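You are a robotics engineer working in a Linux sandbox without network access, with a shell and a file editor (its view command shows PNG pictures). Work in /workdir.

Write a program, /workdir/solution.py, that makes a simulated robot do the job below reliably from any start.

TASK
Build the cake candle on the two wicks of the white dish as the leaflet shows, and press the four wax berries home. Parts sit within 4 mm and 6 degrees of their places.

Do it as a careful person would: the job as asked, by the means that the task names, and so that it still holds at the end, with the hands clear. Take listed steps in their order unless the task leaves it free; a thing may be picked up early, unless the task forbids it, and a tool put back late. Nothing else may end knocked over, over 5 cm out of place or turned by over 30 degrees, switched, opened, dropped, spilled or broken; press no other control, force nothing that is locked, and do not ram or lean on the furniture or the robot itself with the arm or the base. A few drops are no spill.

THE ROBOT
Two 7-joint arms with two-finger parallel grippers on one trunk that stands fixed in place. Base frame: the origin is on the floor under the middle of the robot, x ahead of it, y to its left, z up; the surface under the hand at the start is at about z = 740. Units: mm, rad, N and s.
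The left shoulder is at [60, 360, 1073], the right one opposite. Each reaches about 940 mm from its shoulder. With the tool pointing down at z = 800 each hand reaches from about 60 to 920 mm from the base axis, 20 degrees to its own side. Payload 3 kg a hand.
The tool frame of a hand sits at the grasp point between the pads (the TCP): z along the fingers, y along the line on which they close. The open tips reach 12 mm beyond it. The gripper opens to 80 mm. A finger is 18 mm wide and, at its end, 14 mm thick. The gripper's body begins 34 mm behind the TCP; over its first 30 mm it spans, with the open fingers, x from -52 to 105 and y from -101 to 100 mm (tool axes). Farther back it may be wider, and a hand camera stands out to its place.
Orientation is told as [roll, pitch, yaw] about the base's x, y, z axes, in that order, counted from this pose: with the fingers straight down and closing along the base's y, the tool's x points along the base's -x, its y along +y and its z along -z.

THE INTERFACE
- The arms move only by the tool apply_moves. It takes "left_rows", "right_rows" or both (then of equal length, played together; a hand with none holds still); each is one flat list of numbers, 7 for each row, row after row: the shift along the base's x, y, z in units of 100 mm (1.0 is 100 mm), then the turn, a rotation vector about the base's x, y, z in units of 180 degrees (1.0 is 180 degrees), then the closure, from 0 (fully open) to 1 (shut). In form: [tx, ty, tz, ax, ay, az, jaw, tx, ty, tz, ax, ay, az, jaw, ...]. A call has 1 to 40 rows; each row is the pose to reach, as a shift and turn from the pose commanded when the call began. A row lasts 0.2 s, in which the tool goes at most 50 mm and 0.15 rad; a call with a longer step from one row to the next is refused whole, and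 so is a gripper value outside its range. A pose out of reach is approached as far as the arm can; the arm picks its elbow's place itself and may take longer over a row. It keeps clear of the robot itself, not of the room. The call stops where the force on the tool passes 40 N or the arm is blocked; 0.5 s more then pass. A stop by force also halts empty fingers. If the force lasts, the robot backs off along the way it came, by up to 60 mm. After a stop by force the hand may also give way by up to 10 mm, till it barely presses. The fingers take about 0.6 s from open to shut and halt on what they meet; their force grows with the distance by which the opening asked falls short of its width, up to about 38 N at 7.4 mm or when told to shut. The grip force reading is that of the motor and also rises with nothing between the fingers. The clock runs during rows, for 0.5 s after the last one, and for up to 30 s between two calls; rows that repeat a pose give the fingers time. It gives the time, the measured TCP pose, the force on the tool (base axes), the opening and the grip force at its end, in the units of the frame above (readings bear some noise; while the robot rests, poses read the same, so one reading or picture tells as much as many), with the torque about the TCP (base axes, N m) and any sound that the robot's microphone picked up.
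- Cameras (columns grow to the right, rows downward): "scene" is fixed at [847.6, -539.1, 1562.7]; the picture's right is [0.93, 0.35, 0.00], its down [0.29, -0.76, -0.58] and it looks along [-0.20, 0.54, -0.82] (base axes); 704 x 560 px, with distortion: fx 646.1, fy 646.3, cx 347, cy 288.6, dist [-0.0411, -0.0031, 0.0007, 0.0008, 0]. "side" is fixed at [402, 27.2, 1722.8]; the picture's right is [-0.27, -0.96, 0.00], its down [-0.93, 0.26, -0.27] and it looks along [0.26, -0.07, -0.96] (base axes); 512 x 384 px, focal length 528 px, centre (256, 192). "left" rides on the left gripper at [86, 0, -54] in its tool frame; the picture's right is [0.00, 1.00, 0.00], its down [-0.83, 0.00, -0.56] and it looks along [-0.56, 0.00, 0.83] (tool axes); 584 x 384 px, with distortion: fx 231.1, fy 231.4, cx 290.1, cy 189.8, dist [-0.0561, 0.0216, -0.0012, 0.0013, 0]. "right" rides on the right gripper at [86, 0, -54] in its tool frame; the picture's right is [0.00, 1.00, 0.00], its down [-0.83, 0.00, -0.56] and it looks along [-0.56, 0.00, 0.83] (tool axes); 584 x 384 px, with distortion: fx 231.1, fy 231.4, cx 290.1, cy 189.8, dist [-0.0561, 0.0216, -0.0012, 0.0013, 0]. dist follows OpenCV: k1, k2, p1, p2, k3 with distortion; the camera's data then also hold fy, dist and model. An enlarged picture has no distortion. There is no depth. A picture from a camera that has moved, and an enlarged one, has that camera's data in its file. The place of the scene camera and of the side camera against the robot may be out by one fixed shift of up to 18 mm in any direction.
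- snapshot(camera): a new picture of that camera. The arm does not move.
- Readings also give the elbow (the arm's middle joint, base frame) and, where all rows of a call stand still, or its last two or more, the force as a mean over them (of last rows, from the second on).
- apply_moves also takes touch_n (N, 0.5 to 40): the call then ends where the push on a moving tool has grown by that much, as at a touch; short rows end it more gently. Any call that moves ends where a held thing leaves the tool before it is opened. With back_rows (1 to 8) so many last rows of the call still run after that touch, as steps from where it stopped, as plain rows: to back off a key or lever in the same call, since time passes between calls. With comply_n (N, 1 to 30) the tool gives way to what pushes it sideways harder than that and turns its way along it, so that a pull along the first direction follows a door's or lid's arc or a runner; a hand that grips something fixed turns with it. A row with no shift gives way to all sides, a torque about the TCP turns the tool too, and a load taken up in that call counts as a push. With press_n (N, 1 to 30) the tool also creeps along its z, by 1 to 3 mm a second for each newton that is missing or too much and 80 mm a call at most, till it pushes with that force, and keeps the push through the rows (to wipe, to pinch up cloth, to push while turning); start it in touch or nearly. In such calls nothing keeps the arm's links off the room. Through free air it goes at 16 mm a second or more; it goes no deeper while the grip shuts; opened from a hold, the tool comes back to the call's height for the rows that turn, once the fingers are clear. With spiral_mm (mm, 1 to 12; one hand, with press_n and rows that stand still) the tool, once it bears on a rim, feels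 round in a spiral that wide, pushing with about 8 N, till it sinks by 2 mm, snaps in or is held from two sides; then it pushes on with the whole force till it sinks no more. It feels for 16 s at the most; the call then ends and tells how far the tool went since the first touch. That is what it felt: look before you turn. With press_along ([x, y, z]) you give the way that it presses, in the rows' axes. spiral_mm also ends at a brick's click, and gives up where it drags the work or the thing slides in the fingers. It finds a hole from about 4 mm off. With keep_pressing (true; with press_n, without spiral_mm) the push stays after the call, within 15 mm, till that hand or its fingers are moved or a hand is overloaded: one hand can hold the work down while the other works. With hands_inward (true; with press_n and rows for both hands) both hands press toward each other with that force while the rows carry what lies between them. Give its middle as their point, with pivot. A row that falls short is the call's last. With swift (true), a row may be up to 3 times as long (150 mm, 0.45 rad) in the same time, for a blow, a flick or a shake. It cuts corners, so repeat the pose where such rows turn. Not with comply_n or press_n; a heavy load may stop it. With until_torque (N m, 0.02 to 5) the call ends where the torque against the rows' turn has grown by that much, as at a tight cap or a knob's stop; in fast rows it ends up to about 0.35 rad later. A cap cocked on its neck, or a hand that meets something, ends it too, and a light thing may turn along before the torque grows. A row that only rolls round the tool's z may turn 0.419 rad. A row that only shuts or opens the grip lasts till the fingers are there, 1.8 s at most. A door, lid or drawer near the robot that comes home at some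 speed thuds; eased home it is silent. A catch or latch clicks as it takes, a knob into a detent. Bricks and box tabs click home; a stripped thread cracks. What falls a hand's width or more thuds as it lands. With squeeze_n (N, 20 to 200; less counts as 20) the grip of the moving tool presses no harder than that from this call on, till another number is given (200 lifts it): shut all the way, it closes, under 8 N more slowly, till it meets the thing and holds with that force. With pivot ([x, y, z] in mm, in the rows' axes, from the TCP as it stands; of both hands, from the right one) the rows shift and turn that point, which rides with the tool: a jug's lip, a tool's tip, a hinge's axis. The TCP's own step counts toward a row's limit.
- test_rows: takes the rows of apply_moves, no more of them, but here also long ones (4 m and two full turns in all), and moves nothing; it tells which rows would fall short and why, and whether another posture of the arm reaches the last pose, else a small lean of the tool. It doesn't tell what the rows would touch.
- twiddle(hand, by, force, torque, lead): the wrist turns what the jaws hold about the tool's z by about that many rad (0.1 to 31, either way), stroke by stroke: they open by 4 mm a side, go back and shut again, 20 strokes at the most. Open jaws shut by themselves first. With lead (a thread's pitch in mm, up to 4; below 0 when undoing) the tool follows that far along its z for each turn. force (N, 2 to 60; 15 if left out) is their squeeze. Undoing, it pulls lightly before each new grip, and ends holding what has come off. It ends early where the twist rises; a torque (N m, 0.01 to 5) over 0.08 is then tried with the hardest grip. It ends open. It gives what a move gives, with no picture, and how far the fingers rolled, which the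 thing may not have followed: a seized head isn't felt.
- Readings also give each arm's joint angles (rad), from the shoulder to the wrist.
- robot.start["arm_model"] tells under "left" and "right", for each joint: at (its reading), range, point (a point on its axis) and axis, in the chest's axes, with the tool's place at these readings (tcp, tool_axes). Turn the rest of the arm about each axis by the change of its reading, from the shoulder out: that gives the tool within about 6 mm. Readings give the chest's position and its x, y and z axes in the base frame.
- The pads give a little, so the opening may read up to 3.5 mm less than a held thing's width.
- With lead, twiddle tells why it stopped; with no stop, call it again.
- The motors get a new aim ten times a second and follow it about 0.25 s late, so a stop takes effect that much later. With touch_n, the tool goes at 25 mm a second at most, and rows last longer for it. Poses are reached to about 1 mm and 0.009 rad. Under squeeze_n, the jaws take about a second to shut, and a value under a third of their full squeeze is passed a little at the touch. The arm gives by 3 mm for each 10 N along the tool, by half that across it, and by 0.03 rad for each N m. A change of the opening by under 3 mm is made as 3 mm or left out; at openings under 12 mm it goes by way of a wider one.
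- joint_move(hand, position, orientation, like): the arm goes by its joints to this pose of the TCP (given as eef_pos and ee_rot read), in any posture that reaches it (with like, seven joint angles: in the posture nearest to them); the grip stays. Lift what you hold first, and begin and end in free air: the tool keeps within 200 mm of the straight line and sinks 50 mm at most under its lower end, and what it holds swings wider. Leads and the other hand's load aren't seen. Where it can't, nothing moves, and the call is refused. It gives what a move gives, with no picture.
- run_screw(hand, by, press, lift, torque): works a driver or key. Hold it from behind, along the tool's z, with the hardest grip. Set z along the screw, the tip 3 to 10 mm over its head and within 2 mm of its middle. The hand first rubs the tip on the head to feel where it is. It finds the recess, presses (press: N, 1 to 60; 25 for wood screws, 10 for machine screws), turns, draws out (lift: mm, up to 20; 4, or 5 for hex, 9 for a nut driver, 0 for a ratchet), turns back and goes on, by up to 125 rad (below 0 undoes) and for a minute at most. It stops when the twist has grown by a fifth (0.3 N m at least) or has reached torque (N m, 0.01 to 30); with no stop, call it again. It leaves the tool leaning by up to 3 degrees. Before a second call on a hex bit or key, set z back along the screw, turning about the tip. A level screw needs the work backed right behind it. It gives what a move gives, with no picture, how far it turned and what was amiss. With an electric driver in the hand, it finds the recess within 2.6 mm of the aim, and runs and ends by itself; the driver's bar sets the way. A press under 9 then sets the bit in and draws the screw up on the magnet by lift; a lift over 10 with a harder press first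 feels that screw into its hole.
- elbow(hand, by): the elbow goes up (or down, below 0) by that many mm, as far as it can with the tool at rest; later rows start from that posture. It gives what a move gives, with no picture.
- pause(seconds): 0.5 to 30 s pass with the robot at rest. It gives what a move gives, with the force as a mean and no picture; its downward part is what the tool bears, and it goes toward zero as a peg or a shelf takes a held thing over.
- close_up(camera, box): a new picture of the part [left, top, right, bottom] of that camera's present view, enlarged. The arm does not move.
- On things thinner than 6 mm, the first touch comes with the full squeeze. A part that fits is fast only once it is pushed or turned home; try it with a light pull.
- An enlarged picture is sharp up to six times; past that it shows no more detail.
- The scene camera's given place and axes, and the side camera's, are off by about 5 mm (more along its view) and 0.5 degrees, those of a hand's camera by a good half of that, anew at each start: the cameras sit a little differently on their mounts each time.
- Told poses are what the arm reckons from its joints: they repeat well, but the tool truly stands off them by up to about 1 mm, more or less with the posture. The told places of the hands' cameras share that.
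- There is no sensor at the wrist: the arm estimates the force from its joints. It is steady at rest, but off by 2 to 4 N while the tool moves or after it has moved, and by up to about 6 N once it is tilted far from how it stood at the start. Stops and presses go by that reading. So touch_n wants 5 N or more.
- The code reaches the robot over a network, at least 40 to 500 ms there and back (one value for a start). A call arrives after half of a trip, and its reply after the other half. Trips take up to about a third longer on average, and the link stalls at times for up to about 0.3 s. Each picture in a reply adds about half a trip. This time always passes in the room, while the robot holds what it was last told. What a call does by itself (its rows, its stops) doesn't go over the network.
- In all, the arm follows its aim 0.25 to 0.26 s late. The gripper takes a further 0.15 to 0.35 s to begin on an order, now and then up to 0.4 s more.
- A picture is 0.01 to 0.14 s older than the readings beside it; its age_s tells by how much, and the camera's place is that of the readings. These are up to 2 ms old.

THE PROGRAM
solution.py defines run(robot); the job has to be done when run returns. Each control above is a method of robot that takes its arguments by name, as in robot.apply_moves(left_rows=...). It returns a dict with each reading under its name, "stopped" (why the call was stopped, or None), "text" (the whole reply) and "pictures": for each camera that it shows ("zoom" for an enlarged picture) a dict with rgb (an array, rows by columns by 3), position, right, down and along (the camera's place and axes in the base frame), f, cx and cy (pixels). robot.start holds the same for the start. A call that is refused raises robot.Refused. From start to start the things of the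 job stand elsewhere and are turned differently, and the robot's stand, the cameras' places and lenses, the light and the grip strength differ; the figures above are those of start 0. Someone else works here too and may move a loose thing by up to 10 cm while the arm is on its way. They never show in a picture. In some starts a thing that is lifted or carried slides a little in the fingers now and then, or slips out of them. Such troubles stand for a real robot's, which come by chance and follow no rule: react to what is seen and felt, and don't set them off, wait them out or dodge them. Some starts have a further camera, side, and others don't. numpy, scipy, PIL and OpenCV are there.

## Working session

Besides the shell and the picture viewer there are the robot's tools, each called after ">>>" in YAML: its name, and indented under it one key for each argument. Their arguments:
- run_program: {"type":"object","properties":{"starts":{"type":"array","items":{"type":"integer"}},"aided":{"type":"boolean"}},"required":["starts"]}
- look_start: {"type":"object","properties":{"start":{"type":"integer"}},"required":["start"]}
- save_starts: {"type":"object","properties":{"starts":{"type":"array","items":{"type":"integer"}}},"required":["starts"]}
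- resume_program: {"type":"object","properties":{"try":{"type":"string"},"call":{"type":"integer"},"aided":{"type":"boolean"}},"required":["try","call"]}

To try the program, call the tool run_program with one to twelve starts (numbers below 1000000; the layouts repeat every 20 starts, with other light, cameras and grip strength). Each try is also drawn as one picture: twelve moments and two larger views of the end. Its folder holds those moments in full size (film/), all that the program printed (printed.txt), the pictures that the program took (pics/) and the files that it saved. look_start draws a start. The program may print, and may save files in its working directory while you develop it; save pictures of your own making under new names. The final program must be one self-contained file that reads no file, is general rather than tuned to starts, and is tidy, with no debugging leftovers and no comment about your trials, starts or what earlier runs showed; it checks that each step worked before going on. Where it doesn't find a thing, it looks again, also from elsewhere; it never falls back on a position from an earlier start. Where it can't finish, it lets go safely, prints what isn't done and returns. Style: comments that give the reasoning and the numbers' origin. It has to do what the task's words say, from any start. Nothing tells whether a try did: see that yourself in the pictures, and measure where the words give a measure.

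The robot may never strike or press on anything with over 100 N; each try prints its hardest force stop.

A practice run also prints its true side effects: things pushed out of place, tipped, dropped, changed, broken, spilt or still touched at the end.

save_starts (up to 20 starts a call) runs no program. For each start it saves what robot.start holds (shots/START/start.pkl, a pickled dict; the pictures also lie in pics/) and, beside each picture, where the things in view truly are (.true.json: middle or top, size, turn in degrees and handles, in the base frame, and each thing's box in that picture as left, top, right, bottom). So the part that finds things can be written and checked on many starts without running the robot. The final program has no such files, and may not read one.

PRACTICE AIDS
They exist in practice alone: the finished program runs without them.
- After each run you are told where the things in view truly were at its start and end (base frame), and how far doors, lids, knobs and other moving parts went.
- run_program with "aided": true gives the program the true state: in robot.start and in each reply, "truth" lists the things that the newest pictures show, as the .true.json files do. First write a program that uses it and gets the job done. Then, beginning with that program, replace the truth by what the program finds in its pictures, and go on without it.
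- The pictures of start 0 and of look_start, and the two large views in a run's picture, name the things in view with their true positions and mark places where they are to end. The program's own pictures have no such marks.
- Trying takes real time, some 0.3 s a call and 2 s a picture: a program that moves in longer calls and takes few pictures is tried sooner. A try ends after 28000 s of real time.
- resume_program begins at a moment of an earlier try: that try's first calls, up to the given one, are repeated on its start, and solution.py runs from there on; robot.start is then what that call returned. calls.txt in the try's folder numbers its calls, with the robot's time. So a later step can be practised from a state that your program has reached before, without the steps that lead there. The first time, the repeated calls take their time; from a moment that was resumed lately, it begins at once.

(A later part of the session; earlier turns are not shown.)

```bash
cd /workdir && cat src/g_job.py
```

```text
# ---------------------------------------------------------------------------------------------
# The job
# ---------------------------------------------------------------------------------------------
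CRUISE = TABLE + 140       # with the TCP this high, a held part clears the finished cake
HOVER = 50.0               # the last look at a part is taken from this far over its grasp
LAYER_OPENING = 63.0       # leaves 6.5 mm to either side; neighbours may lie close
SLIDING_OPENING = 44.0     # both tips stay on a layer's top up to 20 mm off its middle
LAYER_SQUEEZE = 30.0
BERRY_SQUEEZE = 20.0       # the least there is; the full 38 N crush a berry
BERRY_OPENING = 30.0
BERRY_READINGS = (14, 23)
SLOT = 8.0                 # between the peg's 5.4 mm and the base's 14.4 mm
# The tool's pose on an upright berry that leaves the base 2 mm clear of the tips; a berry's pose
# on the sides of a level hand's fingers; and from where that hand's camera sees the peg level.
FROM_ABOVE = frame((0, 0, BASE + 2 + FINGER_TIP)) @ DOWN
RESTING = axes((BASE - FINGER_HALF, 0, 2), (0, 0, 1), (-1, 0, 0))
LOOKING_ON = frame((-85, 0, 60))
UNDER = 14.0               # that much lower, its fingers pass under the peg
ASIDES = ((0, 0), (2, 0), (-2, 0), (0, 2), (0, -2))      # a search round the aim; chamfers catch from 2 mm off
ATTEMPTS = 5
# Left-hand survey poses (position, yaw, pitch) that see the table's middle from five sides.
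SURVEY = (((600, 170, 1000), 0, 12), ((660, 40, 990), 35, 0), ((660, 60, 980), -75, 25),
          ((590, 250, 990), -165, 34), ((560, 330, 980), -70, 5))


@dataclass(eq=False)
class Grasp:
    cost: float            # about 1 for each thing that is a little awkward
    hand: Hand
    pose: np.ndarray
    opening: float
    readings: tuple        # the least and the greatest opening that it may read when shut
    square: bool = False   # it lets a berry be stood up


class Job:
    def __init__(self, robot):
        self.body = Body(robot)
        self.hands = self.body.hands
        self.scene = Scene()
        self.calibrated = self.up_to_date = False

    # -- Getting about --------------------------------------------------------------------------
    def is_free(self, hand, pose, obstacles, margin, opening=None):
        room = self.scene.room(pose, opening or hand.opening, obstacles, hand.load)
        return min(room) >= margin and np.isfinite(hand.strain(pose))

    def travel(self, hand, target, opening=None):
        """Goes straight up, across and straight down, by the way that strains the arm least."""
        start, obstacles = hand.pose, self.scene.obstacles()
        widest = max(hand.opening, opening or 0)
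        middle = (530, np.clip((start[1, 3] + target[1, 3]) / 2, -250, 250), CRUISE)

        def stops(pose):
            """Between both ends the hand may stand upright, or turn over the table's middle."""
            upright = aim(pose[:3, 3], np.degrees(yaw_and_lean(pose)[0]))
            return [], [upright], [frame(middle, turn_of(pose))], [frame(middle, turn_of(upright))]

        def effort(way):
            return 0.15 * len(way) + max(hand.strain(pose) for pose in hand.path([at_least(pose, CRUISE) for pose in way], 60, 0.2))

        ways = [[start, *first, *second, target] for first, second in product(stops(start), stops(target))]
        for way, z in product(sorted(ways, key=effort), CRUISE + np.array([0, 40, 100])):
            route = [at_least(pose, z) for pose in way]
            climb = len(hand.path(route[:1], 25))
            if all(self.is_free(hand, pose, obstacles, 10, widest) for pose in hand.path(route, 25)[climb:]) and hand.can(*route):
                hand.move(route[0])
                hand.move(*route[1:], target, opening=opening)
                return
        raise Trouble(f"the {hand.name} hand has no free way")

    def park(self, hand):
        """Out of the other hand's way and out of its pictures."""
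        target = aim((480, 420 * hand.side, 1050))
        if gap(hand.pose, target)[0] < 10:
            return
        if self.scene.dish is None or hand.pose[2, 3] > CRUISE + 90 and hand.pose[0, 3] < 680:
            hand.move(target)
        else:
            self.travel(hand, target)
        hand.untwist()

    def stereo(self, hand, point, before=()):
        """Close-ups of a berry from either side of where the hand is, as far out as there is room."""
        here, obstacles, views = hand.pose, self.scene.obstacles(), []
        for side in (-1, 1):
            # Going back as well brings the berry out from behind the fingers.
            sideways = (side * here[:3, 1] - 0.7 * here[:3, 0]) * (1, 1, 0)
            pose = here
            for _ in range(4):
                if self.is_free(hand, frame(10 * sideways) @ pose, obstacles, 5):
                    pose = frame(10 * sideways) @ pose
            hand.move(pose)
            views.append(hand.close_up(around(point, 30), before))
        hand.move(here)
        return views

    # -- Knowing the table ----------------------------------------------------------------------
    def survey(self):
        views = []
        for hand in self.hands:
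            self.park(self.body.other(hand))
            own = []
            for (x, y, z), yaw, pitch in SURVEY:
                hand.move(aim((x, y * hand.side, z), yaw * hand.side, pitch), opening=80)
                own.append(hand.snapshot())
            self.park(hand)
            for _ in range(2):         # the second round starts from a better idea of the wood
                hand.wood = np.median([view.wood() for view in own], 0)
            views += own
        scene = self.scene
        scene.update(views)
        if not self.calibrated:
            for hand in self.hands:
                calibrate(hand, [view for view in views if view.hand is hand], [scene.dish] + scene.loose)
            self.calibrated = True
            scene.update(views)
        for part in [scene.dish] + scene.loose:
            hidden = [solid for other in scene.cake() for solid in other.solids(3)]
            part.pose = fit(part.kind, part.pose, [view for view in views if view.shows(part.place)], (5, 5, 0, 0, 0, 0.1), 8, hidden)[0]
        scene.add_berries(views)
        scene.add_clutter(views)

    def lying(self, kind):
        """The loose part of this kind that lies nearest to the dish."""
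        parts = [part for part in self.scene.loose if part.kind == kind]
        if not parts:
            raise Trouble(f"no {kind} shows")
        return min(parts, key=lambda part: norm(part.place - self.scene.dish.place))

    # -- Taking up and setting down ---------------------------------------------------------------
    def choose(self, part, grasps):
        """The index of the least awkward grasp that the arm reaches and that has room."""
        obstacles, rated = self.scene.obstacles(part), []
        for index, grasp in sorted(enumerate(grasps), key=lambda entry: entry[1].cost):
            if np.isinf(grasp.cost) or (len(rated) > 5 and grasp.cost > min(rated)[0]):
                break
            hand = grasp.hand
            distance, angle = gap(hand.pose, raised(grasp.pose, HOVER))
            cost = grasp.cost + min(distance / 60 + 2 * angle, 0.8) + 0.1 * (hand.side * grasp.pose[1, 3] < 0)
            cost += hand.strain(grasp.pose) + hand.strain(at_least(grasp.pose, CRUISE))
            room, height = self.scene.room(grasp.pose, grasp.opening, obstacles) if np.isfinite(cost) else (0, 0)
            if room > 1.2 and height > 1.2:
                rated.append((cost + max(0, 8 - room) ** 2 / 16, index))
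        for _, index in sorted(rated)[:12]:
            grasp = grasps[index]
            self.park(self.body.other(grasp.hand))
            if grasp.hand.can(at_least(grasp.pose, CRUISE), grasp.pose):
                return index
        raise NoRoom(f"there is no room to take the {part.kind}")

    def measure(self, hand, part):
        """Looks closely at a lying part from over it."""
        if part.is_berry:
            views = self.stereo(hand, part.place)
            pose, agreement = lying_berry(views, part.kind, berry_near(views, part.kind, part.place), part.pose)
        else:
            berries = [solid for other in self.scene.loose if other.is_berry for solid in other.solids(2)]
            pose, agreement = fit(part.kind, part.pose, [hand.snapshot()], (8, 8, 0.3, 0, 0, 0.15), 10, berries)
        note('measure', part.kind, pose[:3, 3], gap(pose, part.pose), np.degrees(np.arccos(pose[2, 2])), agreement)
        if agreement < 0.55:
            raise Trouble(f"the {part.kind} is not where it was")
        part.pose = pose

    def take(self, part, grasps):
        """Takes up a part by the best of grasps(part), looking again when the hand is over it."""
        options = grasps(part)
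        for _ in range(4):
            index = self.choose(part, options)
            planned = options[index]
            hand = planned.hand
            self.travel(hand, raised(planned.pose, HOVER), planned.opening)
            self.measure(hand, part)
            options = grasps(part)
            grasp = options[index]
            distance, angle = gap(planned.pose, grasp.pose)
            room, height = self.scene.room(grasp.pose, grasp.opening, self.scene.obstacles(part))
            if distance < 9 and angle < 0.3 and room > 0.8 and height > -0.5 and np.isfinite(hand.strain(grasp.pose)):
                break
        else:
            raise Trouble(f"the {part.kind} keeps looking different")
        grasp.pose = raised(grasp.pose, max(0, 1.2 - height))
        note('grasp', hand.name, grasp.cost, grasp.square, grasp.pose[:3, 3], np.degrees(yaw_and_lean(grasp.pose)[1]), self.scene.room(grasp.pose, grasp.opening, self.scene.obstacles(part)))
        hand.move(raised(grasp.pose, HOVER - 10), opening=grasp.opening)
        if hand.feel(grasp.pose) > 3:
            raise Trouble(f"the fingers met something on their way round the {part.kind}")
        hand.settle(grasp.pose)
        hand.shut(BERRY_SQUEEZE if part.is_berry else LAYER_SQUEEZE)
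        reading = hand.opening
        note('shut', reading, hand.reading('finger_force'))
        if not grasp.readings[0] < reading < grasp.readings[1]:
            hand.open(grasp.opening)
            raise Trouble(f"the fingers shut to {reading:.0f} mm on the {part.kind}")
        hand.load = Part(part.kind, inv(hand.pose) @ part.pose)
        self.scene.loose.remove(part)
        hand.move(raised(hand.pose, 25), step=10)
        self.check_grip(hand)
        return grasp

    def check_grip(self, hand):
        if not hand.is_holding():
            raise Trouble(f"the {hand.load.kind} slipped out of the {hand.name} hand")

    def free_place(self, hand):
        """The hand's pose that has its load on a free part of the table."""
        load, obstacles = hand.load, self.scene.obstacles()
        # A layer is laid flat. A berry is let down by an upright hand and topples as it will.
        grip = DOWN if load.is_berry else inv(load.pose)
        lowest = put(grip, np.vstack([*load.solids(), corners(hand_boxes(0)[0], 1)]))[:, 2].min()
        yaws = sorted(np.radians(np.arange(0, 360, 30)), key=lambda yaw: gap(flat(0, 0, 0, yaw) @ grip, hand.pose)[1])
        for spot, yaw in product(self.scene.free_spots(24 if load.is_berry else 34)[:200], yaws):
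            pose = flat(*spot, TABLE - lowest, yaw) @ grip
            if hand.strain(pose) < 0.5 and self.scene.room(pose, hand.opening + 12, obstacles, load)[0] > 7:
                return pose
        raise Trouble(f"there is no room to lay down the {load.kind}")

    def set_down(self, hand):
        """Lays down what the hand holds, feeling its way: something may have been moved there."""
        for _ in range(3):
            pose = self.free_place(hand)
            self.travel(hand, at_least(pose, CRUISE))
            short = hand.feel(pose)
            self.check_grip(hand)
            part = Part(hand.load.kind, hand.pose @ hand.load.pose)
            if short < 8:
                break
            self.scene.clutter = np.vstack([self.scene.clutter, part.surface() - short * UP])
        else:
            raise Trouble(f"the {part.kind} finds no bare table")
        self.scene.loose.append(part)
        hand.open(hand.opening + 12)
        hand.move(raised(hand.pose, HOVER))
        return part

    # -- The layers -------------------------------------------------------------------------------
    def release(self, hand, grip, obstacles):
        """How the hand with this grip (its pose on the layer) best lets go: cost, turn and height.

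        Under the palm the wicks' ends would meet the hand before the lowest layers are down, so
        those slide the last 30 mm or less, guided by the wicks.
        """
        options = [(np.inf, 0, 0)]
        for turn in (0, np.pi):
            pose = self.scene.seat(self.scene.stacked) @ flat(0, 0, 0, turn) @ grip
            strain = hand.strain(pose) + hand.strain(at_least(pose, CRUISE))
            for lift in np.arange(0, 42 if np.isfinite(strain) else 0, 3):
                if self.scene.room(raised(pose, lift), LAYER_OPENING, obstacles)[0] > 1.5:
                    options.append((strain + lift / 60 + 0.02 * gap(pose, hand.pose)[1], turn, lift))
                    break
        return min(options)

    def layer_grasps(self, layer):
        grasps, wicks = [], self.scene.wicks()
        for offset, pitch, hand in product((0, 14, -14, 28, -28, 42, -42), (0, 12, -12, 24, -24), self.hands):
            # The tips' lowest corner ends 2.5 mm over the underside, below the cream's beads.
            height = 2.5 + FINGER_TIP * np.cos(np.radians(pitch)) + FINGER_HALF * abs(np.sin(np.radians(pitch)))
            grip = aim((offset, 0, height), 0, pitch)
            # A hand that cannot reach the dish may still bring the layer nearer.
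            cost = abs(offset) / 35 + abs(pitch) / 30 + min(self.release(hand, grip, wicks)[0], 9)
            grasps += [Grasp(cost, hand, layer.pose @ flat(0, 0, 0, turn) @ grip, LAYER_OPENING, (45, 53)) for turn in (0, np.pi)]
        return grasps

    def slides(self, layer):
        """Free ways over the table (lists of poses) to where the layer can be taken, the shortest first."""
        scene, obstacles = self.scene, self.scene.obstacles(layer)
        tree, rim = KDTree(obstacles[:, :2]), surface_points(layer.kind)
        rim = rim[np.any(np.abs(rim[:, :2]) > rim[:, :2].max(0) - 1, 1) & (rim[:, 2] == rim[:, 2].max())]

        def room(pose):
            points = put(pose, rim)
            return np.array([tree.query(points[:, :2])[0].min(), points[:, 0].min() - scene.borders.near])

        least = np.minimum(room(layer.pose) - 1, 6)        # it may begin in touch with a neighbour, or over the edge
        steps = range(-135, 136, 15)
        for x, y, turn in sorted(product(steps, steps, np.radians(range(-90, 91, 30))), key=lambda way: norm(way[:2]) + 60 * abs(way[2])):
            count = int(np.hypot(x, y) + 60 * abs(turn)) // 6 + 2
< truncated lines 277-416 >
...hand in product((0, 10, -10), (0, 10, -10, 20, -20), (4.5, 6, 7.5), self.hands):
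            # The fingers keep 1.5 mm behind the base's plane over the 8 mm to either side of the axis.
            edge = put(berry.pose, (0, 0, BASE + 1.5 + 8 * abs(np.tan(np.radians(pitch)))))
            square = axes(edge, -axis, across(-UP, axis)) @ frame(turn=(np.radians(roll), 0, 0))
            pose = square @ frame(turn=(0, np.radians(pitch), 0)) @ frame((-FINGER_HALF, 0, -depth))
            cost = abs(pitch) / 20 + abs(roll) / 20 + (depth - 4.5) / 6 + at_socket[hand]
            grasps.append(Grasp(cost, hand, pose, BERRY_OPENING, BERRY_READINGS, square=True))
        return grasps

    def body_grasps(self, berry):
        """Grasps round the body, to move it to where there is room; best across its axis."""
        axis, surface, grasps = berry.pose[:3, 2], berry.surface(), []
        heading = np.degrees(np.arctan2(axis[1], axis[0]))
        leans = [(pitch, 0) for pitch in (0, 15, -15, 30, -30, 42, 52)] + list(product((0, 15, -15), (12, -12)))
        for yaw, (pitch, roll), depth, offset in product(range(0, 360, 10), leans, (4.5, 7, 9), (0, 4, -4)):
            pose = aim(berry.place, heading + yaw, pitch, roll) @ frame((offset, 0, -depth))
            widths = put(inv(pose), surface)[:, 1]
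            pose = pose @ frame((0, (widths.max() + widths.min()) / 2, 0))
            cost = 4 + 3 * (axis @ pose[:3, 1]) ** 2 + abs(pitch) / 40 + abs(roll) / 15 + (depth - 4.5) / 4 + abs(offset) / 4
            grasps += [Grasp(cost, hand, pose, np.ptp(widths) + 9, (13, 34)) for hand in self.hands]
        return grasps

    def sight_berry(self, watcher, guess, kind, before=()):
        """The pose of a berry that the other hand bears, as the watcher's own arm reckons it."""
        views = self.stereo(watcher, guess[:3, 3], before)
        guess = frame(berry_near(views, kind, guess[:3, 3]) - guess[:3, 3]) @ guess
        pose, agreement = fit(kind, guess, views, (3, 3, 3, 0.2, 0.2, 0), 5)
        note('sight', watcher.name, pose[:3, 3], pose[:3, 2], agreement)
        if agreement < 0.5 or pose[2, 2] < 0.93:
            raise Trouble(f"the {kind} does not stand upright")
        return pose

    def meeting_place(self, hand):
        """Where the held berry is stood up: its pose as the hand faces it, and as the other hand does."""
        helper, obstacles = self.body.other(hand), self.scene.obstacles()
        # Far from the table's edge, a berry that slips does not roll off it.
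        spots = sorted(product(range(480, 661, 20), range(-120, 121, 40)), key=lambda spot: abs(spot[1]) / 2 - spot[0])
        for height, spot, swing in product((160, 190, 220), spots, np.radians([10, 0])):
            mine, theirs = [flat(*spot, TABLE + height, (swing - np.pi / 2) * each.side) for each in (hand, helper)]
            poses = [(hand, mine @ inv(hand.load.pose)), (hand, mine @ FROM_ABOVE), (hand, raised(mine @ FROM_ABOVE, HOVER)),
                     (helper, theirs @ LOOKING_ON @ inv(RESTING)), (helper, raised(theirs @ inv(RESTING), -UNDER)),
                     (helper, raised(theirs @ inv(RESTING) @ frame((0, 0, -60)), -UNDER))]
            if all(each.strain(pose) < 0.2 and self.is_free(each, pose, obstacles, 20, 40) for each, pose in poses):
                return mine, theirs
        raise Trouble("there is no room for the hands to meet")

    def support(self, helper, hand, place):
        """Brings the helper's fingers under the base of the berry that the hand holds near this place."""
        berry = hand.load
        self.travel(helper, place @ LOOKING_ON @ inv(RESTING), BERRY_OPENING)
        self.check_grip(hand)
        seen = self.sight_berry(helper, hand.pose @ berry.pose, berry.kind, hand.finger_tips())
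        note('peg', put(inv(hand.pose @ berry.pose) @ seen, (0, 0, BASE)))
        under = frame(put(seen, (0, 0, BASE - 1)) - put(place, (0, 0, BASE))) @ place @ inv(RESTING)
        # At first the slot is as wide as it can be without letting the base in.
        below = raised(under, -UNDER)
        helper.move(below @ frame((0, 0, -40)), below, step=20, opening=12.5)
        helper.settle(below)
        short = helper.feel(under, 6, 2)
        note('under', short, helper.reading('wrist_force'), helper.opening)
        if short > 4 or not hand.is_holding():
            helper.move(below, below @ frame((0, 0, -60)), step=20)
            raise Trouble(f"the {berry.kind}'s peg does not go between the fingers")
        helper.open(SLOT)
        note('slot', helper.opening, helper.reading('finger_force'))

    def stand_up(self, hand):
        """Turns a grip across a berry into one from its tip.

        The hand holds the berry upright, and the helper's fingers come under its base with the
        peg between them. There it rests while the hand lets go and comes again from above.
        The helper never grips: the jaws meet a thing as thin as the peg with their full squeeze.
        """
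        helper, berry = self.body.other(hand), hand.load
        berry.pose = axes(berry.place, (0, 0, 1), berry.pose[:3, 2])
        mine, theirs = self.meeting_place(hand)
        self.travel(hand, mine @ inv(berry.pose))
        self.support(helper, hand, theirs)
        hand.open(BERRY_OPENING + 4)
        back = hand.pose @ frame((0, 0, -40))
        hand.move(back, raised(back, HOVER), step=20)
        for _ in range(3):
            hand.move(raised(mine @ FROM_ABOVE, HOVER), step=20)
            seen = helper.pose @ RESTING
            with suppress(Trouble):        # however it looks, it is safer in the hand than left to fall
                seen = self.sight_berry(hand, seen, berry.kind)
            note('rests', put(inv(helper.pose), seen[:3, 3]))
            seen = frame(seen[:3, 3] - mine[:3, 3]) @ mine
            hand.move(raised(seen @ FROM_ABOVE, 25))
            if hand.feel(seen @ FROM_ABOVE) < 3:
                hand.settle(seen @ FROM_ABOVE)
                break
        hand.shut(BERRY_SQUEEZE)
        note('taken', hand.opening, hand.reading('finger_force'))
        hand.load = Part(berry.kind, inv(hand.pose) @ seen)
        helper.open(20)
        helper.move(helper.pose @ frame((0, 0, -60)), step=20)
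        self.check_grip(hand)

    def inspect(self, hand):
        """Measures how the peg sticks out of the hand: the other hand's camera sees it from two sides."""
        watcher, berry = self.body.other(hand), hand.load
        place = np.array([np.clip(hand.pose[0, 3], 480, 620), np.clip(hand.pose[1, 3], -120, 120), CRUISE + 5])
        # At this pitch the camera looks level; at 230 mm its fingers clear the turning palm.
        self.travel(watcher, watcher.facing(place - 20 * UP, 230, -90 * watcher.side, -56))
        views = []
        for yaw in (-40, -140):
            self.travel(hand, aim(place, yaw * hand.side))
            views.append(watcher.close_up(around(put(hand.pose @ berry.pose, (0, 0, BASE)), 25), hand.finger_tips()))
        views.append(hand.close_up(around(put(hand.pose, berry.place), 25)))
        self.check_grip(hand)
        pose, agreement = fit(berry.kind, berry.pose, views, (3, 1, 3, 0.2, 0.2, 0), 6, holder=hand)
        note('inspect', berry.place, pose[:3, 3], pose[:3, 2], put(pose, (0, 0, PEG_END)), agreement)
        if agreement < 0.5 or pose[2, 2] > -0.9:
            raise Trouble(f"the {berry.kind} is askew in the hand")
        berry.pose = axes(pose[:3, 3], (1, 0, 0), pose[:3, 2])
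        self.park(watcher)

    def look_at_socket(self, hand, along, grip):
        """A berry's place for a hand with this grip, and a close-up of it.

        That is taken from 20 degrees off the vertical, where an error in height matters little.
        """
        scene, turn = self.scene, flat(0, 0, 0, self.facing_cake(hand, along, grip)[1])
        self.travel(hand, at_least(scene.socket(along) @ turn @ grip @ frame((-45, 0, 0)), CRUISE), None if hand.load else 40)
        view = hand.snapshot()
        hidden = [solid for part in scene.cake() if part.is_berry for solid in part.solids(2)]
        hidden += [put(view.tool, solid) for solid in hand.load.solids(2)] if hand.load else []
        icing, agreement = fit(ORDER[-1], scene.seat(len(ORDER) - 1), [view], (4, 4, 0.7, 0, 0, 0.05), 8, hidden)
        note('icing', put(inv(scene.seat(len(ORDER) - 1)), icing[:3, 3]), agreement)
        if agreement < 0.55:
            raise Trouble("the cake is not where it was")
        scene.dish.pose = flat(*icing[:2, 3], scene.dish.place[2], yaw_of(icing))
        return scene.socket(along) @ turn, hand.close_up(around(put(scene.socket(along), (0, 0, BASE / 2)), 20))

    def facing_cake(self, hand, along, grip):
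        """The cost and the turn of the easier way to hold the hand over a socket, closing across the cake."""
        poses = [(self.scene.socket(along) @ flat(0, 0, 0, turn) @ grip, turn) for turn in (0, np.pi)]
        return min((hand.strain(pose) + hand.strain(raised(pose, 50) @ frame((-45, 0, 0))) + 0.05 * gap(pose, hand.pose)[1], turn)
                   for pose, turn in poses)

    def insert(self, hand, along):
        """Sets the held berry's peg in a socket and lets go."""
        berry = hand.load
        for asides in (ASIDES[:1], ASIDES[:1], ASIDES):      # after a miss it may have slid in the fingers
            self.inspect(hand)
            place, view = self.look_at_socket(hand, along, inv(berry.pose))
            hole = hole_near(view, raised(place, BASE - 0.6))        # the dark begins within its chamfer
            if hole is None:
                raise Trouble(f"the {berry.kind}'s socket does not show")
            place = place @ frame(hole)
            hand.move(at_least(place @ inv(berry.pose), CRUISE))
            for aside in asides:
                self.check_grip(hand)
                over, inside = [place @ frame((*aside, height)) @ inv(berry.pose) for height in (16, 1)]
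                hand.move(over, step=10)
                hand.settle(over, 0.4)
                # The peg runs in freely but for its last 1.2 mm; beside the socket it stops at its full length.
                short = hand.feel(inside, 6, 1.5)
                note('insert', short, hand.reading('wrist_force'), hand.opening)
                self.check_grip(hand)
                if short < 3 or self.body.snapped:
                    hand.open(28)
                    return
                hand.move(raised(hand.pose, 10), step=10)
        raise Trouble(f"the {berry.kind}'s peg does not find its socket")

    def press_home(self, along, kind):
        """Presses on the standing berry's tip with the shut fingers, harder and harder till it snaps in."""
        scene = self.scene
        grip = frame((0, 0, PROFILE[kind][-1][0] + FINGER_TIP)) @ DOWN
        hand = min(self.hands, key=lambda hand: self.facing_cake(hand, along, grip)[0] + gap(hand.pose, scene.socket(along))[0] / 1000)
        self.park(self.body.other(hand))
        place, view = self.look_at_socket(hand, along, grip)
        pose, agreement = fit(kind, raised(place, 1), [view], (2, 2, 0.5, 0, 0, 0), 5)
        note('stands', put(inv(place), pose[:3, 3]), agreement)
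        if agreement < 0.5 or gap(pose, place)[0] > 7:
            scene.seated.remove((along, kind))
            raise Trouble(f"the {kind} does not stand in its socket")
        place[:2, 3] = pose[:2, 3]
        hand.shut(BERRY_SQUEEZE)
        hand.move(at_least(place @ grip, CRUISE), raised(place @ grip, 12), step=20)
        short = hand.feel(raised(place @ grip, -3), 5, 1.5)
        note('touch', short, hand.pose[:3, 3], hand.reading('wrist_force'))
        for force in range(8, 29, 2):      # the wax bears 30 N
            if self.body.snapped:
                break
            hand.play([hand.pose] * 4, press_n=force)
            note('press', force, hand.pose[:3, 3], hand.reading('wrist_force'))
        hand.move(at_least(hand.pose, CRUISE), step=15)
        if not self.body.snapped:
            raise Trouble(f"the {kind} does not snap home")
        scene.pressed.append((along, kind))

    def add_berry(self, along, kind):
        scene = self.scene
        if (along, kind) not in scene.seated:
            berry = self.lying(kind)
            for _ in range(3):
                grasp = self.take(berry, lambda part: self.square_grasps(part, along) + self.body_grasps(part))
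                if grasp.square:
                    break
                berry = self.set_down(grasp.hand)
            else:
                raise Trouble(f"the {kind} cannot be taken across its axis")
            self.stand_up(grasp.hand)
            self.body.snapped = False      # it may snap home as early as it is set in
            self.insert(grasp.hand, along)
            scene.seated.append((along, kind))
        self.press_home(along, kind)

    # -- The whole --------------------------------------------------------------------------------
    def clear_hands(self):
        """Draws both hands out of whatever they were at, lays down what they hold and parks them."""
        for hand in self.hands:
            if hand.load is not None:
                hand.shut(BERRY_SQUEEZE if hand.load.is_berry else LAYER_SQUEEZE)      # on nothing, if it has just slipped
            if not hand.is_holding():
                hand.load = None
        for hand in sorted(self.hands, key=lambda hand: (hand.load is not None, -hand.pose[2, 3])):
            is_level = hand.pose[2, 2] > -0.4
            hand.play(hand.path([at_least(hand.pose @ frame((0, 0, -50 * is_level)), CRUISE)], 15))
            if hand.load is not None:
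                self.set_down(hand)
            self.park(hand)

    def achieve(self, is_done, step):
        """Takes the step till its goal is reached, starting afresh after each trouble."""
        for _ in range(ATTEMPTS):
            try:
                if not self.up_to_date:
                    self.clear_hands()
                    self.survey()
                    self.up_to_date = True
                if not is_done():
                    step()
                return True
            except Trouble as trouble:
                print(f"Starting afresh: {trouble}.")
                note('TROUBLE', trouble)
                self.up_to_date = False
        return False

    def work(self):
        scene = self.scene
        if all(self.achieve(lambda: scene.stacked > level, self.add_layer) for level in range(len(ORDER))):
            for entry in SOCKETS:
                self.achieve(lambda: entry in scene.pressed, lambda: self.add_berry(*entry))
        for _ in range(3):
            with suppress(Trouble):
                self.clear_hands()
                break
        missing = [f"the {kind} layer" for kind in ORDER[scene.stacked:]]
        missing += [f"a {kind}" for along, kind in SOCKETS if (along, kind) not in scene.pressed]
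        print(f"Not done: {', '.join(missing)}." if missing else "The cake candle is built and its berries are home.")
```

```bash
cd /workdir && sed -n 275,420p src/g_job.py
```

```text
        for x, y, turn in sorted(product(steps, steps, np.radians(range(-90, 91, 30))), key=lambda way: norm(way[:2]) + 60 * abs(way[2])):
            count = int(np.hypot(x, y) + 60 * abs(turn)) // 6 + 2
            way = [layer.pose @ flat(x * part, y * part, 0, turn * part) for part in np.linspace(0, 1, count)]
            if room(way[-1])[0] < 10 or any((room(pose) < least).any() for pose in way):
                continue
            grasps = [way[-1] @ aim((offset, 0, 2.5 + FINGER_TIP), yaw) for offset in (0, 28, -28) for yaw in (0, 180)]
            if any(min(hand.strain(pose) for hand in self.hands) < 0.7 and scene.room(pose, LAYER_OPENING, obstacles)[0] > 6 for pose in grasps):
                yield way

    def slide(self, layer):
        """Slides a layer out of a tight place with the finger tips on its top, the palm along it.

        The pads hold the wax better than the table does: under 8 N it follows within about 3 mm.
        """
        obstacles, top = self.scene.obstacles(layer), THICKNESS[layer.kind]
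        grips = [aim((offset, 0, top + FINGER_TIP), yaw, pitch) for pitch in (0, 20, -20) for offset in (0, 20, -20) for yaw in (90, -90)]

        def plan():
            for way in islice(self.slides(layer), 40):
                for grip, hand in product(grips, sorted(self.hands, key=lambda hand: norm(hand.shoulder - layer.place))):
                    poses = [pose @ grip for pose in way[::3] + way[-1:]]
                    lasts = [hand.posture(pose)[2] for pose in poses]
                    if np.ptp(lasts) < np.pi and all(hand.strain(pose) < 1 and self.is_free(hand, pose, obstacles, 3, SLIDING_OPENING) for pose in poses):
                        return hand, grip, way
            raise Trouble(f"there is no room to slide the {layer.kind}")

        hand, grip, way = plan()
        self.park(self.body.other(hand))
        self.travel(hand, raised(way[0] @ grip, HOVER), SLIDING_OPENING)
        self.measure(hand, layer)
        if gap(layer.pose, way[0])[0] > 6:
            raise Trouble(f"the {layer.kind} is not where it was")
        if hand.feel(raised(way[0] @ grip, -4), 5) > 10:
            raise Trouble(f"the fingers met something on their way to the {layer.kind}")
        start = hand.pose
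        way = [pose @ inv(way[0]) @ start for pose in way[:1] + way]
        hand.play(way, press_n=8, press_along=[0, 0, -1])
        layer.pose = way[-1] @ inv(start) @ layer.pose
        note('slid', layer.place, gap(hand.pose, way[-1]))
        hand.move(raised(hand.pose, HOVER), step=20)

    def sight_dish(self, hand, view):
        """Measures the dish anew, from what shows of it past the cake and the hand's load."""
        scene = self.scene
        hidden = [solid for part in scene.cake() for solid in part.solids(3)]
        if hand.load is not None:
            hidden += [put(view.tool, solid) for solid in hand.load.solids(2)]
        pose, agreement = fit("dish", scene.dish.pose, [view], (5, 5, 0.3, 0, 0, 0.1), 6, hidden)
        note('dish', pose[:3, 3], gap(pose, scene.dish.pose), agreement)
        if agreement < 0.55:
            return False
        scene.dish.pose = pose
        return True

    def look_past_layer(self, hand):
        """Measures a dish that the held layer hides: from 240 mm, it shows whole 150 mm to one side."""
        yaw = np.degrees(yaw_and_lean(hand.pose)[0])
        for side in sorted((hand.pose[:3, 1], -hand.pose[:3, 1]), key=lambda side: side[0]):
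            with suppress(Trouble):
                self.travel(hand, hand.facing(self.scene.dish.place + 150 * side, 240, yaw, 0))
                if self.sight_dish(hand, hand.snapshot()):
                    return
            self.check_grip(hand)
        raise Trouble("the dish is not where it was")

    def sight_layer(self, hand, view):
        """Measures the held layer anew: it may have slid in the fingers."""
        layer = hand.load
        pose, agreement = fit(layer.kind, layer.pose, [view], (8, 0.5, 2, 0.01, 0.1, 0.02), 10, holder=hand)
        if agreement < 0.5:
            raise Trouble(f"the {layer.kind} does not sit in the hand as it did")
        if layer.kind == "cream":
            # Its glossy beads make it look shorter than it is, so the nearer hole has the last word.
            # The dark of that begins under a chamfer 2 mm deep.
            along = max(WICKS, key=lambda along: put(pose, (along, 0, 0))[0])
            hole = hole_near(view, view.tool @ pose @ frame((along, 0, THICKNESS["cream"] - 2)))
            pose = pose if hole is None else pose @ frame(hole * (1, 0, 0))
        note('held', put(inv(layer.pose), pose[:3, 3]), np.degrees(turn_of(inv(layer.pose) @ pose)), agreement)
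        layer.pose = pose

    def thread(self, hand):
        """Lowers the held layer over the wicks and lets go of it."""
        scene, layer = self.scene, hand.load
        cost, turn, _ = self.release(hand, inv(layer.pose), scene.obstacles(scene.dish))
        if np.isinf(cost):
            raise Trouble(f"the {hand.name} hand cannot bring the {layer.kind} to the dish")

        def with_underside_at(z, aside=(0, 0)):
            seat = scene.seat(scene.stacked)
            return seat @ flat(*aside, z - seat[2, 3], turn) @ inv(layer.pose)

        tips = TABLE + WICK_TOP
        self.travel(hand, with_underside_at(tips + 14))
        for aside in ((0, 0), *ASIDES):
            for _ in range(3):
                self.check_grip(hand)
                view = hand.snapshot()
                self.sight_layer(hand, view)
                if not self.sight_dish(hand, view):
                    self.look_past_layer(hand)
                    self.travel(hand, with_underside_at(tips + 14))
                distance, angle = gap(hand.pose, with_underside_at(tips + 14))
                if distance < 4 and angle < 0.05:
                    break
                hand.move(with_underside_at(tips + 14))
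            hand.move(with_underside_at(tips + 4, aside), step=5)
            hand.settle(with_underside_at(tips + 4, aside))
            lift = self.release(hand, inv(layer.pose), scene.obstacles(scene.dish))[2]
            # Wicks that miss the holes stop the layer at their tips, 24 mm or more short.
            short = hand.feel(with_underside_at(scene.seat(scene.stacked)[2, 3] + lift, aside), 6, 4)
            note('thread', lift, short, hand.reading('wrist_force'))
            self.check_grip(hand)
            if short < 8:
                break
            hand.move(with_underside_at(tips + 14), step=15)
        else:
            raise Trouble(f"the {layer.kind} does not go over the wicks")
        hand.open(LAYER_OPENING)
        hand.move(at_least(hand.pose, CRUISE), step=20)

    def add_layer(self):
        scene = self.scene
        layer = self.lying(ORDER[scene.stacked])
        for berry in [part for part in scene.loose if part.is_berry]:
            if KDTree(layer.surface()).query(berry.surface())[0].min() < 3.5:       # lies on it or leans on it
                self.set_down(self.take(berry, self.body_grasps).hand)
        try:
            hand = self.take(layer, self.layer_grasps).hand
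        except NoRoom:
            self.slide(layer)
            hand = self.take(layer, self.layer_grasps).hand
        self.thread(hand)
        if not scene.has_grown([hand.snapshot()]):
            raise Trouble(f"the {layer.kind} does not show on the cake")
        scene.stacked += 1

    # -- The berries ------------------------------------------------------------------------------
    def square_grasps(self, berry, along):
        """Grasps across the berry's axis that leave its base clear of the fingers, on the camera's side."""
        axis, grasps = berry.pose[:3, 2], []
        at_socket = {hand: self.facing_cake(hand, along, FROM_ABOVE)[0] if abs(axis[2]) < 0.7 else np.inf for hand in self.hands}
        for pitch, roll, depth, hand in product((0, 10, -10), (0, 10, -10, 20, -20), (4.5, 6, 7.5), self.hands):
            # The fingers keep 1.5 mm behind the base's plane over the 8 mm to either side of the axis.
            edge = put(berry.pose, (0, 0, BASE + 1.5 + 8 * abs(np.tan(np.radians(pitch)))))
            square = axes(edge, -axis, across(-UP, axis)) @ frame(turn=(np.radians(roll), 0, 0))
            pose = square @ frame(turn=(0, np.radians(pitch), 0)) @ frame((-FINGER_HALF, 0, -depth))
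```

```bash
cd /workdir && cat src/b_view.py src/d_fit.py
```

```text
# ---------------------------------------------------------------------------------------------
# Pictures
# ---------------------------------------------------------------------------------------------
def camera_pose(picture):
    return axes(picture["position"], picture["right"], picture["along"])


class View:
    """One picture of a hand's camera, with the pose and the opening that the hand had."""

    def __init__(self, hand, picture, before=()):
        self.hand, self.before = hand, list(before)
        self.opening = hand.opening
        self.tool = camera_pose(picture) @ inv(hand.told_mount)
        self.tools = {other: self.tool if other is hand else other.pose for other in hand.body.hands}
        self.focal = np.array([picture["f"], picture.get("fy", picture["f"])])
        self.centre = np.array([picture["cx"], picture["cy"]])
        self.dist = np.array(picture.get("dist", np.zeros(5)), float)
        self.rgb = picture["rgb"]
        self.image = cv2.GaussianBlur(self.rgb.astype(np.float32), (0, 0), 0.8)
        self.size = np.array(self.rgb.shape[1::-1])

    @property
    def pose(self):
        return self.tool @ self.hand.mount

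    @property
    def eye(self):
        return self.pose[:3, 3]

    def pixels(self, points, pose=None):
        """Where points of the base frame show; those behind the camera land far outside."""
        local = put(inv(self.pose if pose is None else pose), points)
        xy = np.clip(local[..., :2] / np.maximum(local[..., 2:], 1e-3), -3, 3)
        if self.dist.any():
            k1, k2, p1, p2, _ = self.dist
            x, y = xy[..., 0], xy[..., 1]
            r2 = np.minimum(x * x + y * y, 3.0)      # the polynomial only holds within the picture
            gain = 1 + k1 * r2 + k2 * r2 * r2
            xy = np.stack([x * gain + 2 * p1 * x * y + p2 * (r2 + 2 * x * x),
                           y * gain + p1 * (r2 + 2 * y * y) + 2 * p2 * x * y], -1)
        return xy * self.focal + self.centre

    def shows(self, points):
        pixels = self.pixels(points)
        return np.all((pixels > 0) & (pixels < self.size), -1)

    def rays(self, pixels):
        xy = (np.asarray(pixels, float).reshape(-1, 1, 2) - self.centre) / self.focal
        xy = cv2.undistortPoints(xy, np.eye(3), self.dist)[:, 0]
        return unit(np.c_[xy, np.ones(len(xy))]) @ self.pose[:3, :3].T

    def on_plane(self, pixels, z):
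        rays = self.rays(pixels)
        return self.eye + rays * (z - self.eye[2]) / np.minimum(rays[:, 2:], -1e-3)

    def scale(self, points):
        """Pixels per mm at these points."""
        return self.focal[0] / np.maximum(put(inv(self.pose), points)[..., 2], 1.0)

    def sample(self, pixels, image=None):
        image = self.image if image is None else image
        grid = np.asarray(pixels, np.float32).reshape(len(pixels), -1, 2)
        values = cv2.remap(image, grid, None, cv2.INTER_LINEAR)
        return values.reshape(np.shape(pixels)[:-1] + image.shape[2:])

    def covered(self, solids):
        """The mask of the picture that these convex solids (each a set of points) hide."""
        mask = np.zeros(self.size[::-1], np.uint8)
        for points in solids:
            hull = cv2.convexHull(np.round(self.pixels(points)).astype(np.int32))
            cv2.fillConvexPoly(mask, hull, 1)
        return mask

    def clear(self, solids=(), margin=1.0):
        """The mask of what is hidden neither by the hand itself nor by these solids."""
        own = [put(self.tool, corners(box, margin)) for box in hand_boxes(self.opening)[:SEEN_BOXES]]
        mask = 1 - self.covered(own + self.before + list(solids))
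        mask[[0, 1, -2, -1]] = mask[:, [0, 1, -2, -1]] = 0
        return mask

    def logs(self):
        """Log R/G, log B/G and log G of each pixel. The 3 calms the grain in the dark."""
        red, green, blue = np.moveaxis(np.log(self.image + 3), 2, 0)
        return np.dstack([red - green, blue - green, green])

    def wood(self):
        """The wood's colour: the median of the yellow-brown pixels, far the most of the table."""
        logs = self.logs()[::3, ::3].reshape(-1, 3)
        hue = WOOD_HUE if self.hand.wood is None else self.hand.wood[:2]
        woody = np.all(np.abs(logs[:, :2] - hue) < (0.12, 0.22), 1)
        if woody.mean() < 0.05 and self.hand.wood is not None:
            return self.hand.wood
        return np.median(logs[woody] if woody.any() else logs, 0)

    @cached_property
    def colours(self):
        """Each pixel's colour in the terms of COLOUR."""
        return self.logs() - np.r_[self.hand.wood[:2], self.wood()[2]].astype(np.float32)

    def mask(self, kind):
        """The pixels that have the colour of this kind of thing."""
        if kind in PROFILE:            # berries are dark in green and lean to magenta, like nothing near them
            red, blue = self.colours[..., 0] + WOOD_HUE[0], self.colours[..., 1] + WOOD_HUE[1]
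            # Near sure pixels the test is milder: blur mixes a thin peg with what lies behind it, and
            # a strawberry's rim mirrors the table over some 3 mm.
            if kind == "strawberry":
                sure, maybe = (red > 0.65) & (blue > -0.35), (red > 0.55) & (blue < red - 0.55)
                near = self.focal[0] / 45
            else:
                sure = (red + blue > 0.33) & (blue > 0.08) & (red < 0.65) & (blue > red - 0.25)
                maybe = (red + blue > 0.03) & (blue > red - 0.38) & (red > 0.1) & (self.colours[..., 2] < -0.3)
                near = 8
            return sure | (maybe & (cv2.dilate(sure.astype(np.uint8), np.ones((2 * int(near) + 1,) * 2)) > 0))
        middle, spread = COLOUR["white" if kind in ("cream", "dish") else kind]
        return np.all(np.abs(self.colours - middle) < spread, -1)


# ---------------------------------------------------------------------------------------------
# Measuring: a part's outline is laid over the pictures and moved till it fits
# ---------------------------------------------------------------------------------------------
def slab(size, rings, corner=4.5):
    """A block with rounded corners, from rings of (inset, height) over its underside's middle."""
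    points = []
    for (inset, z), quarter, step in product(rings, range(4), range(4)):
        angle = (quarter + step / 3) * np.pi / 2
        sign = np.sign([np.cos((quarter + 0.5) * np.pi / 2), np.sin((quarter + 0.5) * np.pi / 2)])
        centre = sign * (np.array(size) / 2 - corner - inset)
        points.append([*(centre + corner * np.array([np.cos(angle), np.sin(angle)])), z])
    return np.array(points)


def lathe(profile):
    """A round solid about the z axis, from (z, radius) pairs."""
    angles = np.arange(24) * np.pi / 12
    return np.array([[r * np.cos(a), r * np.sin(a), z] for z, r in profile for a in angles])


# Each shape is a list of convex pieces. The cream is a plate with a rim of beads; its shape spans their crowns.
SHAPES = {kind: [slab(LAYER, [(0, 0), (0, thickness)])] for kind, thickness in THICKNESS.items()}
BEAD = lathe([(5 + 5 * np.sin(angle), 5.2 * np.cos(angle)) for angle in np.linspace(-1.2, 1.2, 7)])
SHAPES["cream"] = [np.vstack([slab(LAYER, [(3, 0), (3, 10)], 3)] + [BEAD + (x, y, 0) for x in (-55, 55) for y in (-20, 20)])]
SHAPES["dish"] = [slab(DISH, [(0.5, 2), (0, 4), (0, 7), (1.5, DISH_TOP)], 5)]
SHAPES["block"] = [slab(BLOCK[:2], [(0, 0), (0, BLOCK[2])])]
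TOP_FACES = {kind: [slab(LAYER, [(0, THICKNESS[kind])])] for kind in THICKNESS if kind != "cream"}
SHAPES.update({kind: [lathe(profile), lathe(PEG)] for kind, profile in PROFILE.items()})
# A finger pad's outline as its own camera sees it, from the middle of its gripping face.
SHAPES["pad"] = [np.array([[side * x, y, z] for side in (1, -1) for y in (0.6, 9.4)
                           for x, z in ((9.45, -5.3), (9.45, 6.2), (8.7, 9.1), (6.55, 11.25), (3.65, 12))])]


@cache
def surface_points(kind):
    points = np.vstack(SHAPES[kind])
    if kind in PROFILE:
        return points
    (x, y, top) = points.max(0)
    return np.array(list(product(np.linspace(-x, x, int(x / 2.5)), np.linspace(-y, y, int(y / 2.5)), (top / 3, top))))


@dataclass(eq=False)
class Part:
    kind: str
    pose: np.ndarray       # of a slab: its underside's middle, x along it; of a berry: z to the tip

    @property
    def place(self):
        return self.pose[:3, 3]

    @property
    def is_berry(self):
        return self.kind in PROFILE

    def surface(self):
        """Points on it, close enough together that no finger passes between them."""
        return put(self.pose, surface_points(self.kind))

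    def solids(self, margin=0.0):
        """The convex pieces in the base frame, each blown up by the margin."""
        return [put(self.pose, piece + margin * np.sign(piece - piece.mean(0))) for piece in SHAPES[self.kind]]


def outline(view, pieces, pose):
    """Points of convex pieces on their common outline in a view, with pixels and outward normals."""
    found, hulls = [], []
    for piece in pieces:
        pixels = view.pixels(put(pose, piece)).astype(np.float32)
        order = cv2.convexHull(pixels, returnPoints=False)[:, 0]
        order = np.r_[order, order[0]]
        run = np.r_[0, np.cumsum(norm(np.diff(pixels[order], axis=0), axis=1))]
        stops = np.linspace(0, run[-1], int(np.clip(run[-1] / 4, 24, 140)), endpoint=False)
        points, ahead = [np.stack([np.interp(stops + lead, run, piece[order, k]) for k in range(3)], 1) for lead in (0, 0.5)]
        here = view.pixels(put(pose, points))
        tangents = unit(view.pixels(put(pose, ahead)) - here)
        found.append((points, here, tangents[:, ::-1] * (1, -1)))
        hulls.append(pixels[order])
    bare = [[all(cv2.pointPolygonTest(hull, tuple(pixel), True) < -2 for k, hull in enumerate(hulls) if k != own)
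             for pixel in found[own][1]] for own in range(len(found))]
    return [np.vstack([piece[column][keep] for piece, keep in zip(found, bare)]) for column in range(3)]


def likeness(view, kind, solids=()):
    """1 where a view has the part's colour, -1 where not, 0 where the hand or a solid is before it."""
    return (2 * view.mask(kind).astype(np.float32) - 1) * view.clear(solids)


class Trace:
    """Where a part's outline truly runs in a view, within a reach (mm) of where it is expected."""

    def __init__(self, view, like, kind, pose, reach):
        points, pixels, normals = outline(view, TOP_FACES.get(kind, SHAPES[kind]), pose)
        if kind == "cream":            # only at the crowns, 10 mm apart, does it reach its shape's outline
            beads = points[:, :2] + (55, 20)
            points[:, :2] -= np.where(np.abs(points[:, :2]) < (55, 20), wrap(beads, 10), 0)
            pixels = view.pixels(put(pose, points))
        scale = view.scale(put(pose, points))
        span = int(np.clip(reach * np.median(scale), 3, 90)) + 4
        steps = np.arange(-span, span + 1.0)
        lines = view.sample(pixels[:, None] + steps[:, None] * normals[:, None], like)
        seen = np.all(lines[:, span - 4:span + 5] != 0, 1)
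        # Going outward, the part ends where the longest run of its colour ends.
        total = np.cumsum(lines - 1e-3, axis=1)
        end = np.argmax(total - np.minimum.accumulate(total, axis=1), axis=1)
        near = np.take_along_axis(lines, np.clip(end[:, None] + np.arange(-3, 5), 0, 2 * span), 1)
        good = (near[:, :3].mean(1) > 0.3) & (near[:, -3:].mean(1) < -0.3) & (end >= 3) & (end < 2 * span - 3)
        shift = steps[end] + 0.5
        if kind in TOP_FACES:
            # Where a side shows beyond the top's edge, only its shade marks that edge. It is
            # taken once the other edges have brought the outline close.
            side = np.sum((view.pixels(put(pose, points * (1, 1, 0))) - pixels) * normals, 1)
            shift[side > 1] = 0
            good = np.where(side > 1, (side > 4) & (reach < 2.5) & seen & (lines[:, span - 3] > 0), good)
            seen &= (side <= 1) | (side > 4)
        # The colour test shifts a blurred edge a little; the steepest change of colour does not.
        fine = shift[:, None] + np.arange(-3.5, 4, 0.5)
        colours = view.sample(pixels[:, None] + fine[..., None] * normals[:, None])
        weight = np.sum((colours[:, 2:] - colours[:, :-2]) ** 2, axis=2) ** 2 + 1e-6
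        shift = np.sum(weight * fine[:, 1:-1], 1) / weight.sum(1)
        self.view, self.points, self.normals, self.scale = view, points[good], normals[good], scale[good]
        self.pixels = (pixels + shift[:, None] * normals)[good]
        self.visible = np.count_nonzero(seen | good)

    def misfit(self, pose, camera=None):
        """By how many mm the outline at this pose passes each traced point."""
        return np.sum((self.view.pixels(put(pose, self.points), camera) - self.pixels) * self.normals, 1) / self.scale


def fit(kind, guess, views, slack, reach=8.0, solids=(), holder=None):
    """The pose that fits these views best, and the share of the visible outline that agrees with it.

    slack tells how far the pose may be from the guess, along and about its own axes (mm, rad).
    The pose of a part that a hand holds is given and returned in that hand's frame.
    """
    likes = [likeness(view, kind, solids) for view in views]
    slack = np.array(slack, float)
    # Knobbly outlines may run a little inside or outside the shape, which is no sign of distance.
    swell = 0.0 if kind in TOP_FACES else 0.5 if kind in PROFILE else 0.1
    state = np.zeros(10)

    def pose_of(state):
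        return guess @ frame(state[:3] * slack[:3], state[3:6] * slack[3:])

    def shown(state):
        """The part's pose for each view. The two arms' told poses disagree by up to 2 mm."""
        if holder is None:
            return [pose_of(state)] * len(views)
        return [frame(2 * state[7:] * (view.hand is not holder)) @ view.tools[holder] @ pose_of(state) for view in views]

    def errors(state):
        return [trace.misfit(pose) + swell * state[6] for trace, pose in zip(traces, shown(state))]

    for width in np.maximum([reach, reach * 0.6, reach * 0.3, 1.5, 1.0], 1.0):
        traces = [Trace(view, like, kind, pose, width) for view, like, pose in zip(views, likes, shown(state))]
        state = least_squares(lambda s: np.r_[tamed(np.concatenate(errors(s)), width / 2), s], state, max_nfev=8).x
    agreeing = sum(np.count_nonzero(np.abs(error) < 1 + 1 / trace.scale) for trace, error in zip(traces, errors(state)))
    return pose_of(state), agreeing / max(sum(trace.visible for trace in traces), 24)


def tamed(errors, width):
    """Errors whose squares grow only slowly beyond the width, so that stray ones count for little."""
    return np.sign(errors) * width * np.sqrt(np.log1p((errors / width) ** 2))


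def calibrate(hand, views, parts):
    """Finds how the camera truly sits on the hand, and with that where these flat parts lie.

    It is the one mount with which all views agree on the parts and show the pads in their places.
    """
    sightings = [(view, likeness(view, part.kind), k) for view in views for k, part in enumerate(parts) if view.shows(part.place)]
    pads = [(view, 2 * view.mask("pad").astype(np.float32) - 1, view.tool @ flat(0, 0, 0, turn) @ frame((0, view.opening / 2, 0)))
            for view in views for turn in (0, np.pi)]
    state = np.zeros(6 + 3 * len(parts))

    def unpack(state):
        mount = hand.told_mount @ frame(state[:3], state[3:6] / 200)
        return mount, [part.pose @ flat(x, y, 0, turn / 50) for part, (x, y, turn) in zip(parts, state[6:].reshape(-1, 3))]

    for reach in (12, 8, 4, 2, 1.5):
        hand.mount, poses = unpack(state)
        traces = [(Trace(view, like, parts[k].kind, poses[k], reach), k) for view, like, k in sightings]
        pad_traces = [(Trace(view, like, "pad", pose, reach * 0.7), pose) for view, like, pose in pads]

        def misfit(state):
            mount, poses = unpack(state)
            errors = [trace.misfit(poses[k], trace.view.tool @ mount) for trace, k in traces]
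            errors += [2 * trace.misfit(pose, trace.view.tool @ mount) for trace, pose in pad_traces]
            return np.r_[tamed(np.concatenate(errors), reach / 4), state / 10]

        state = least_squares(misfit, state, max_nfev=6).x
    hand.mount, poses = unpack(state)
    for part, pose in zip(parts, poses):
        part.pose = pose
```

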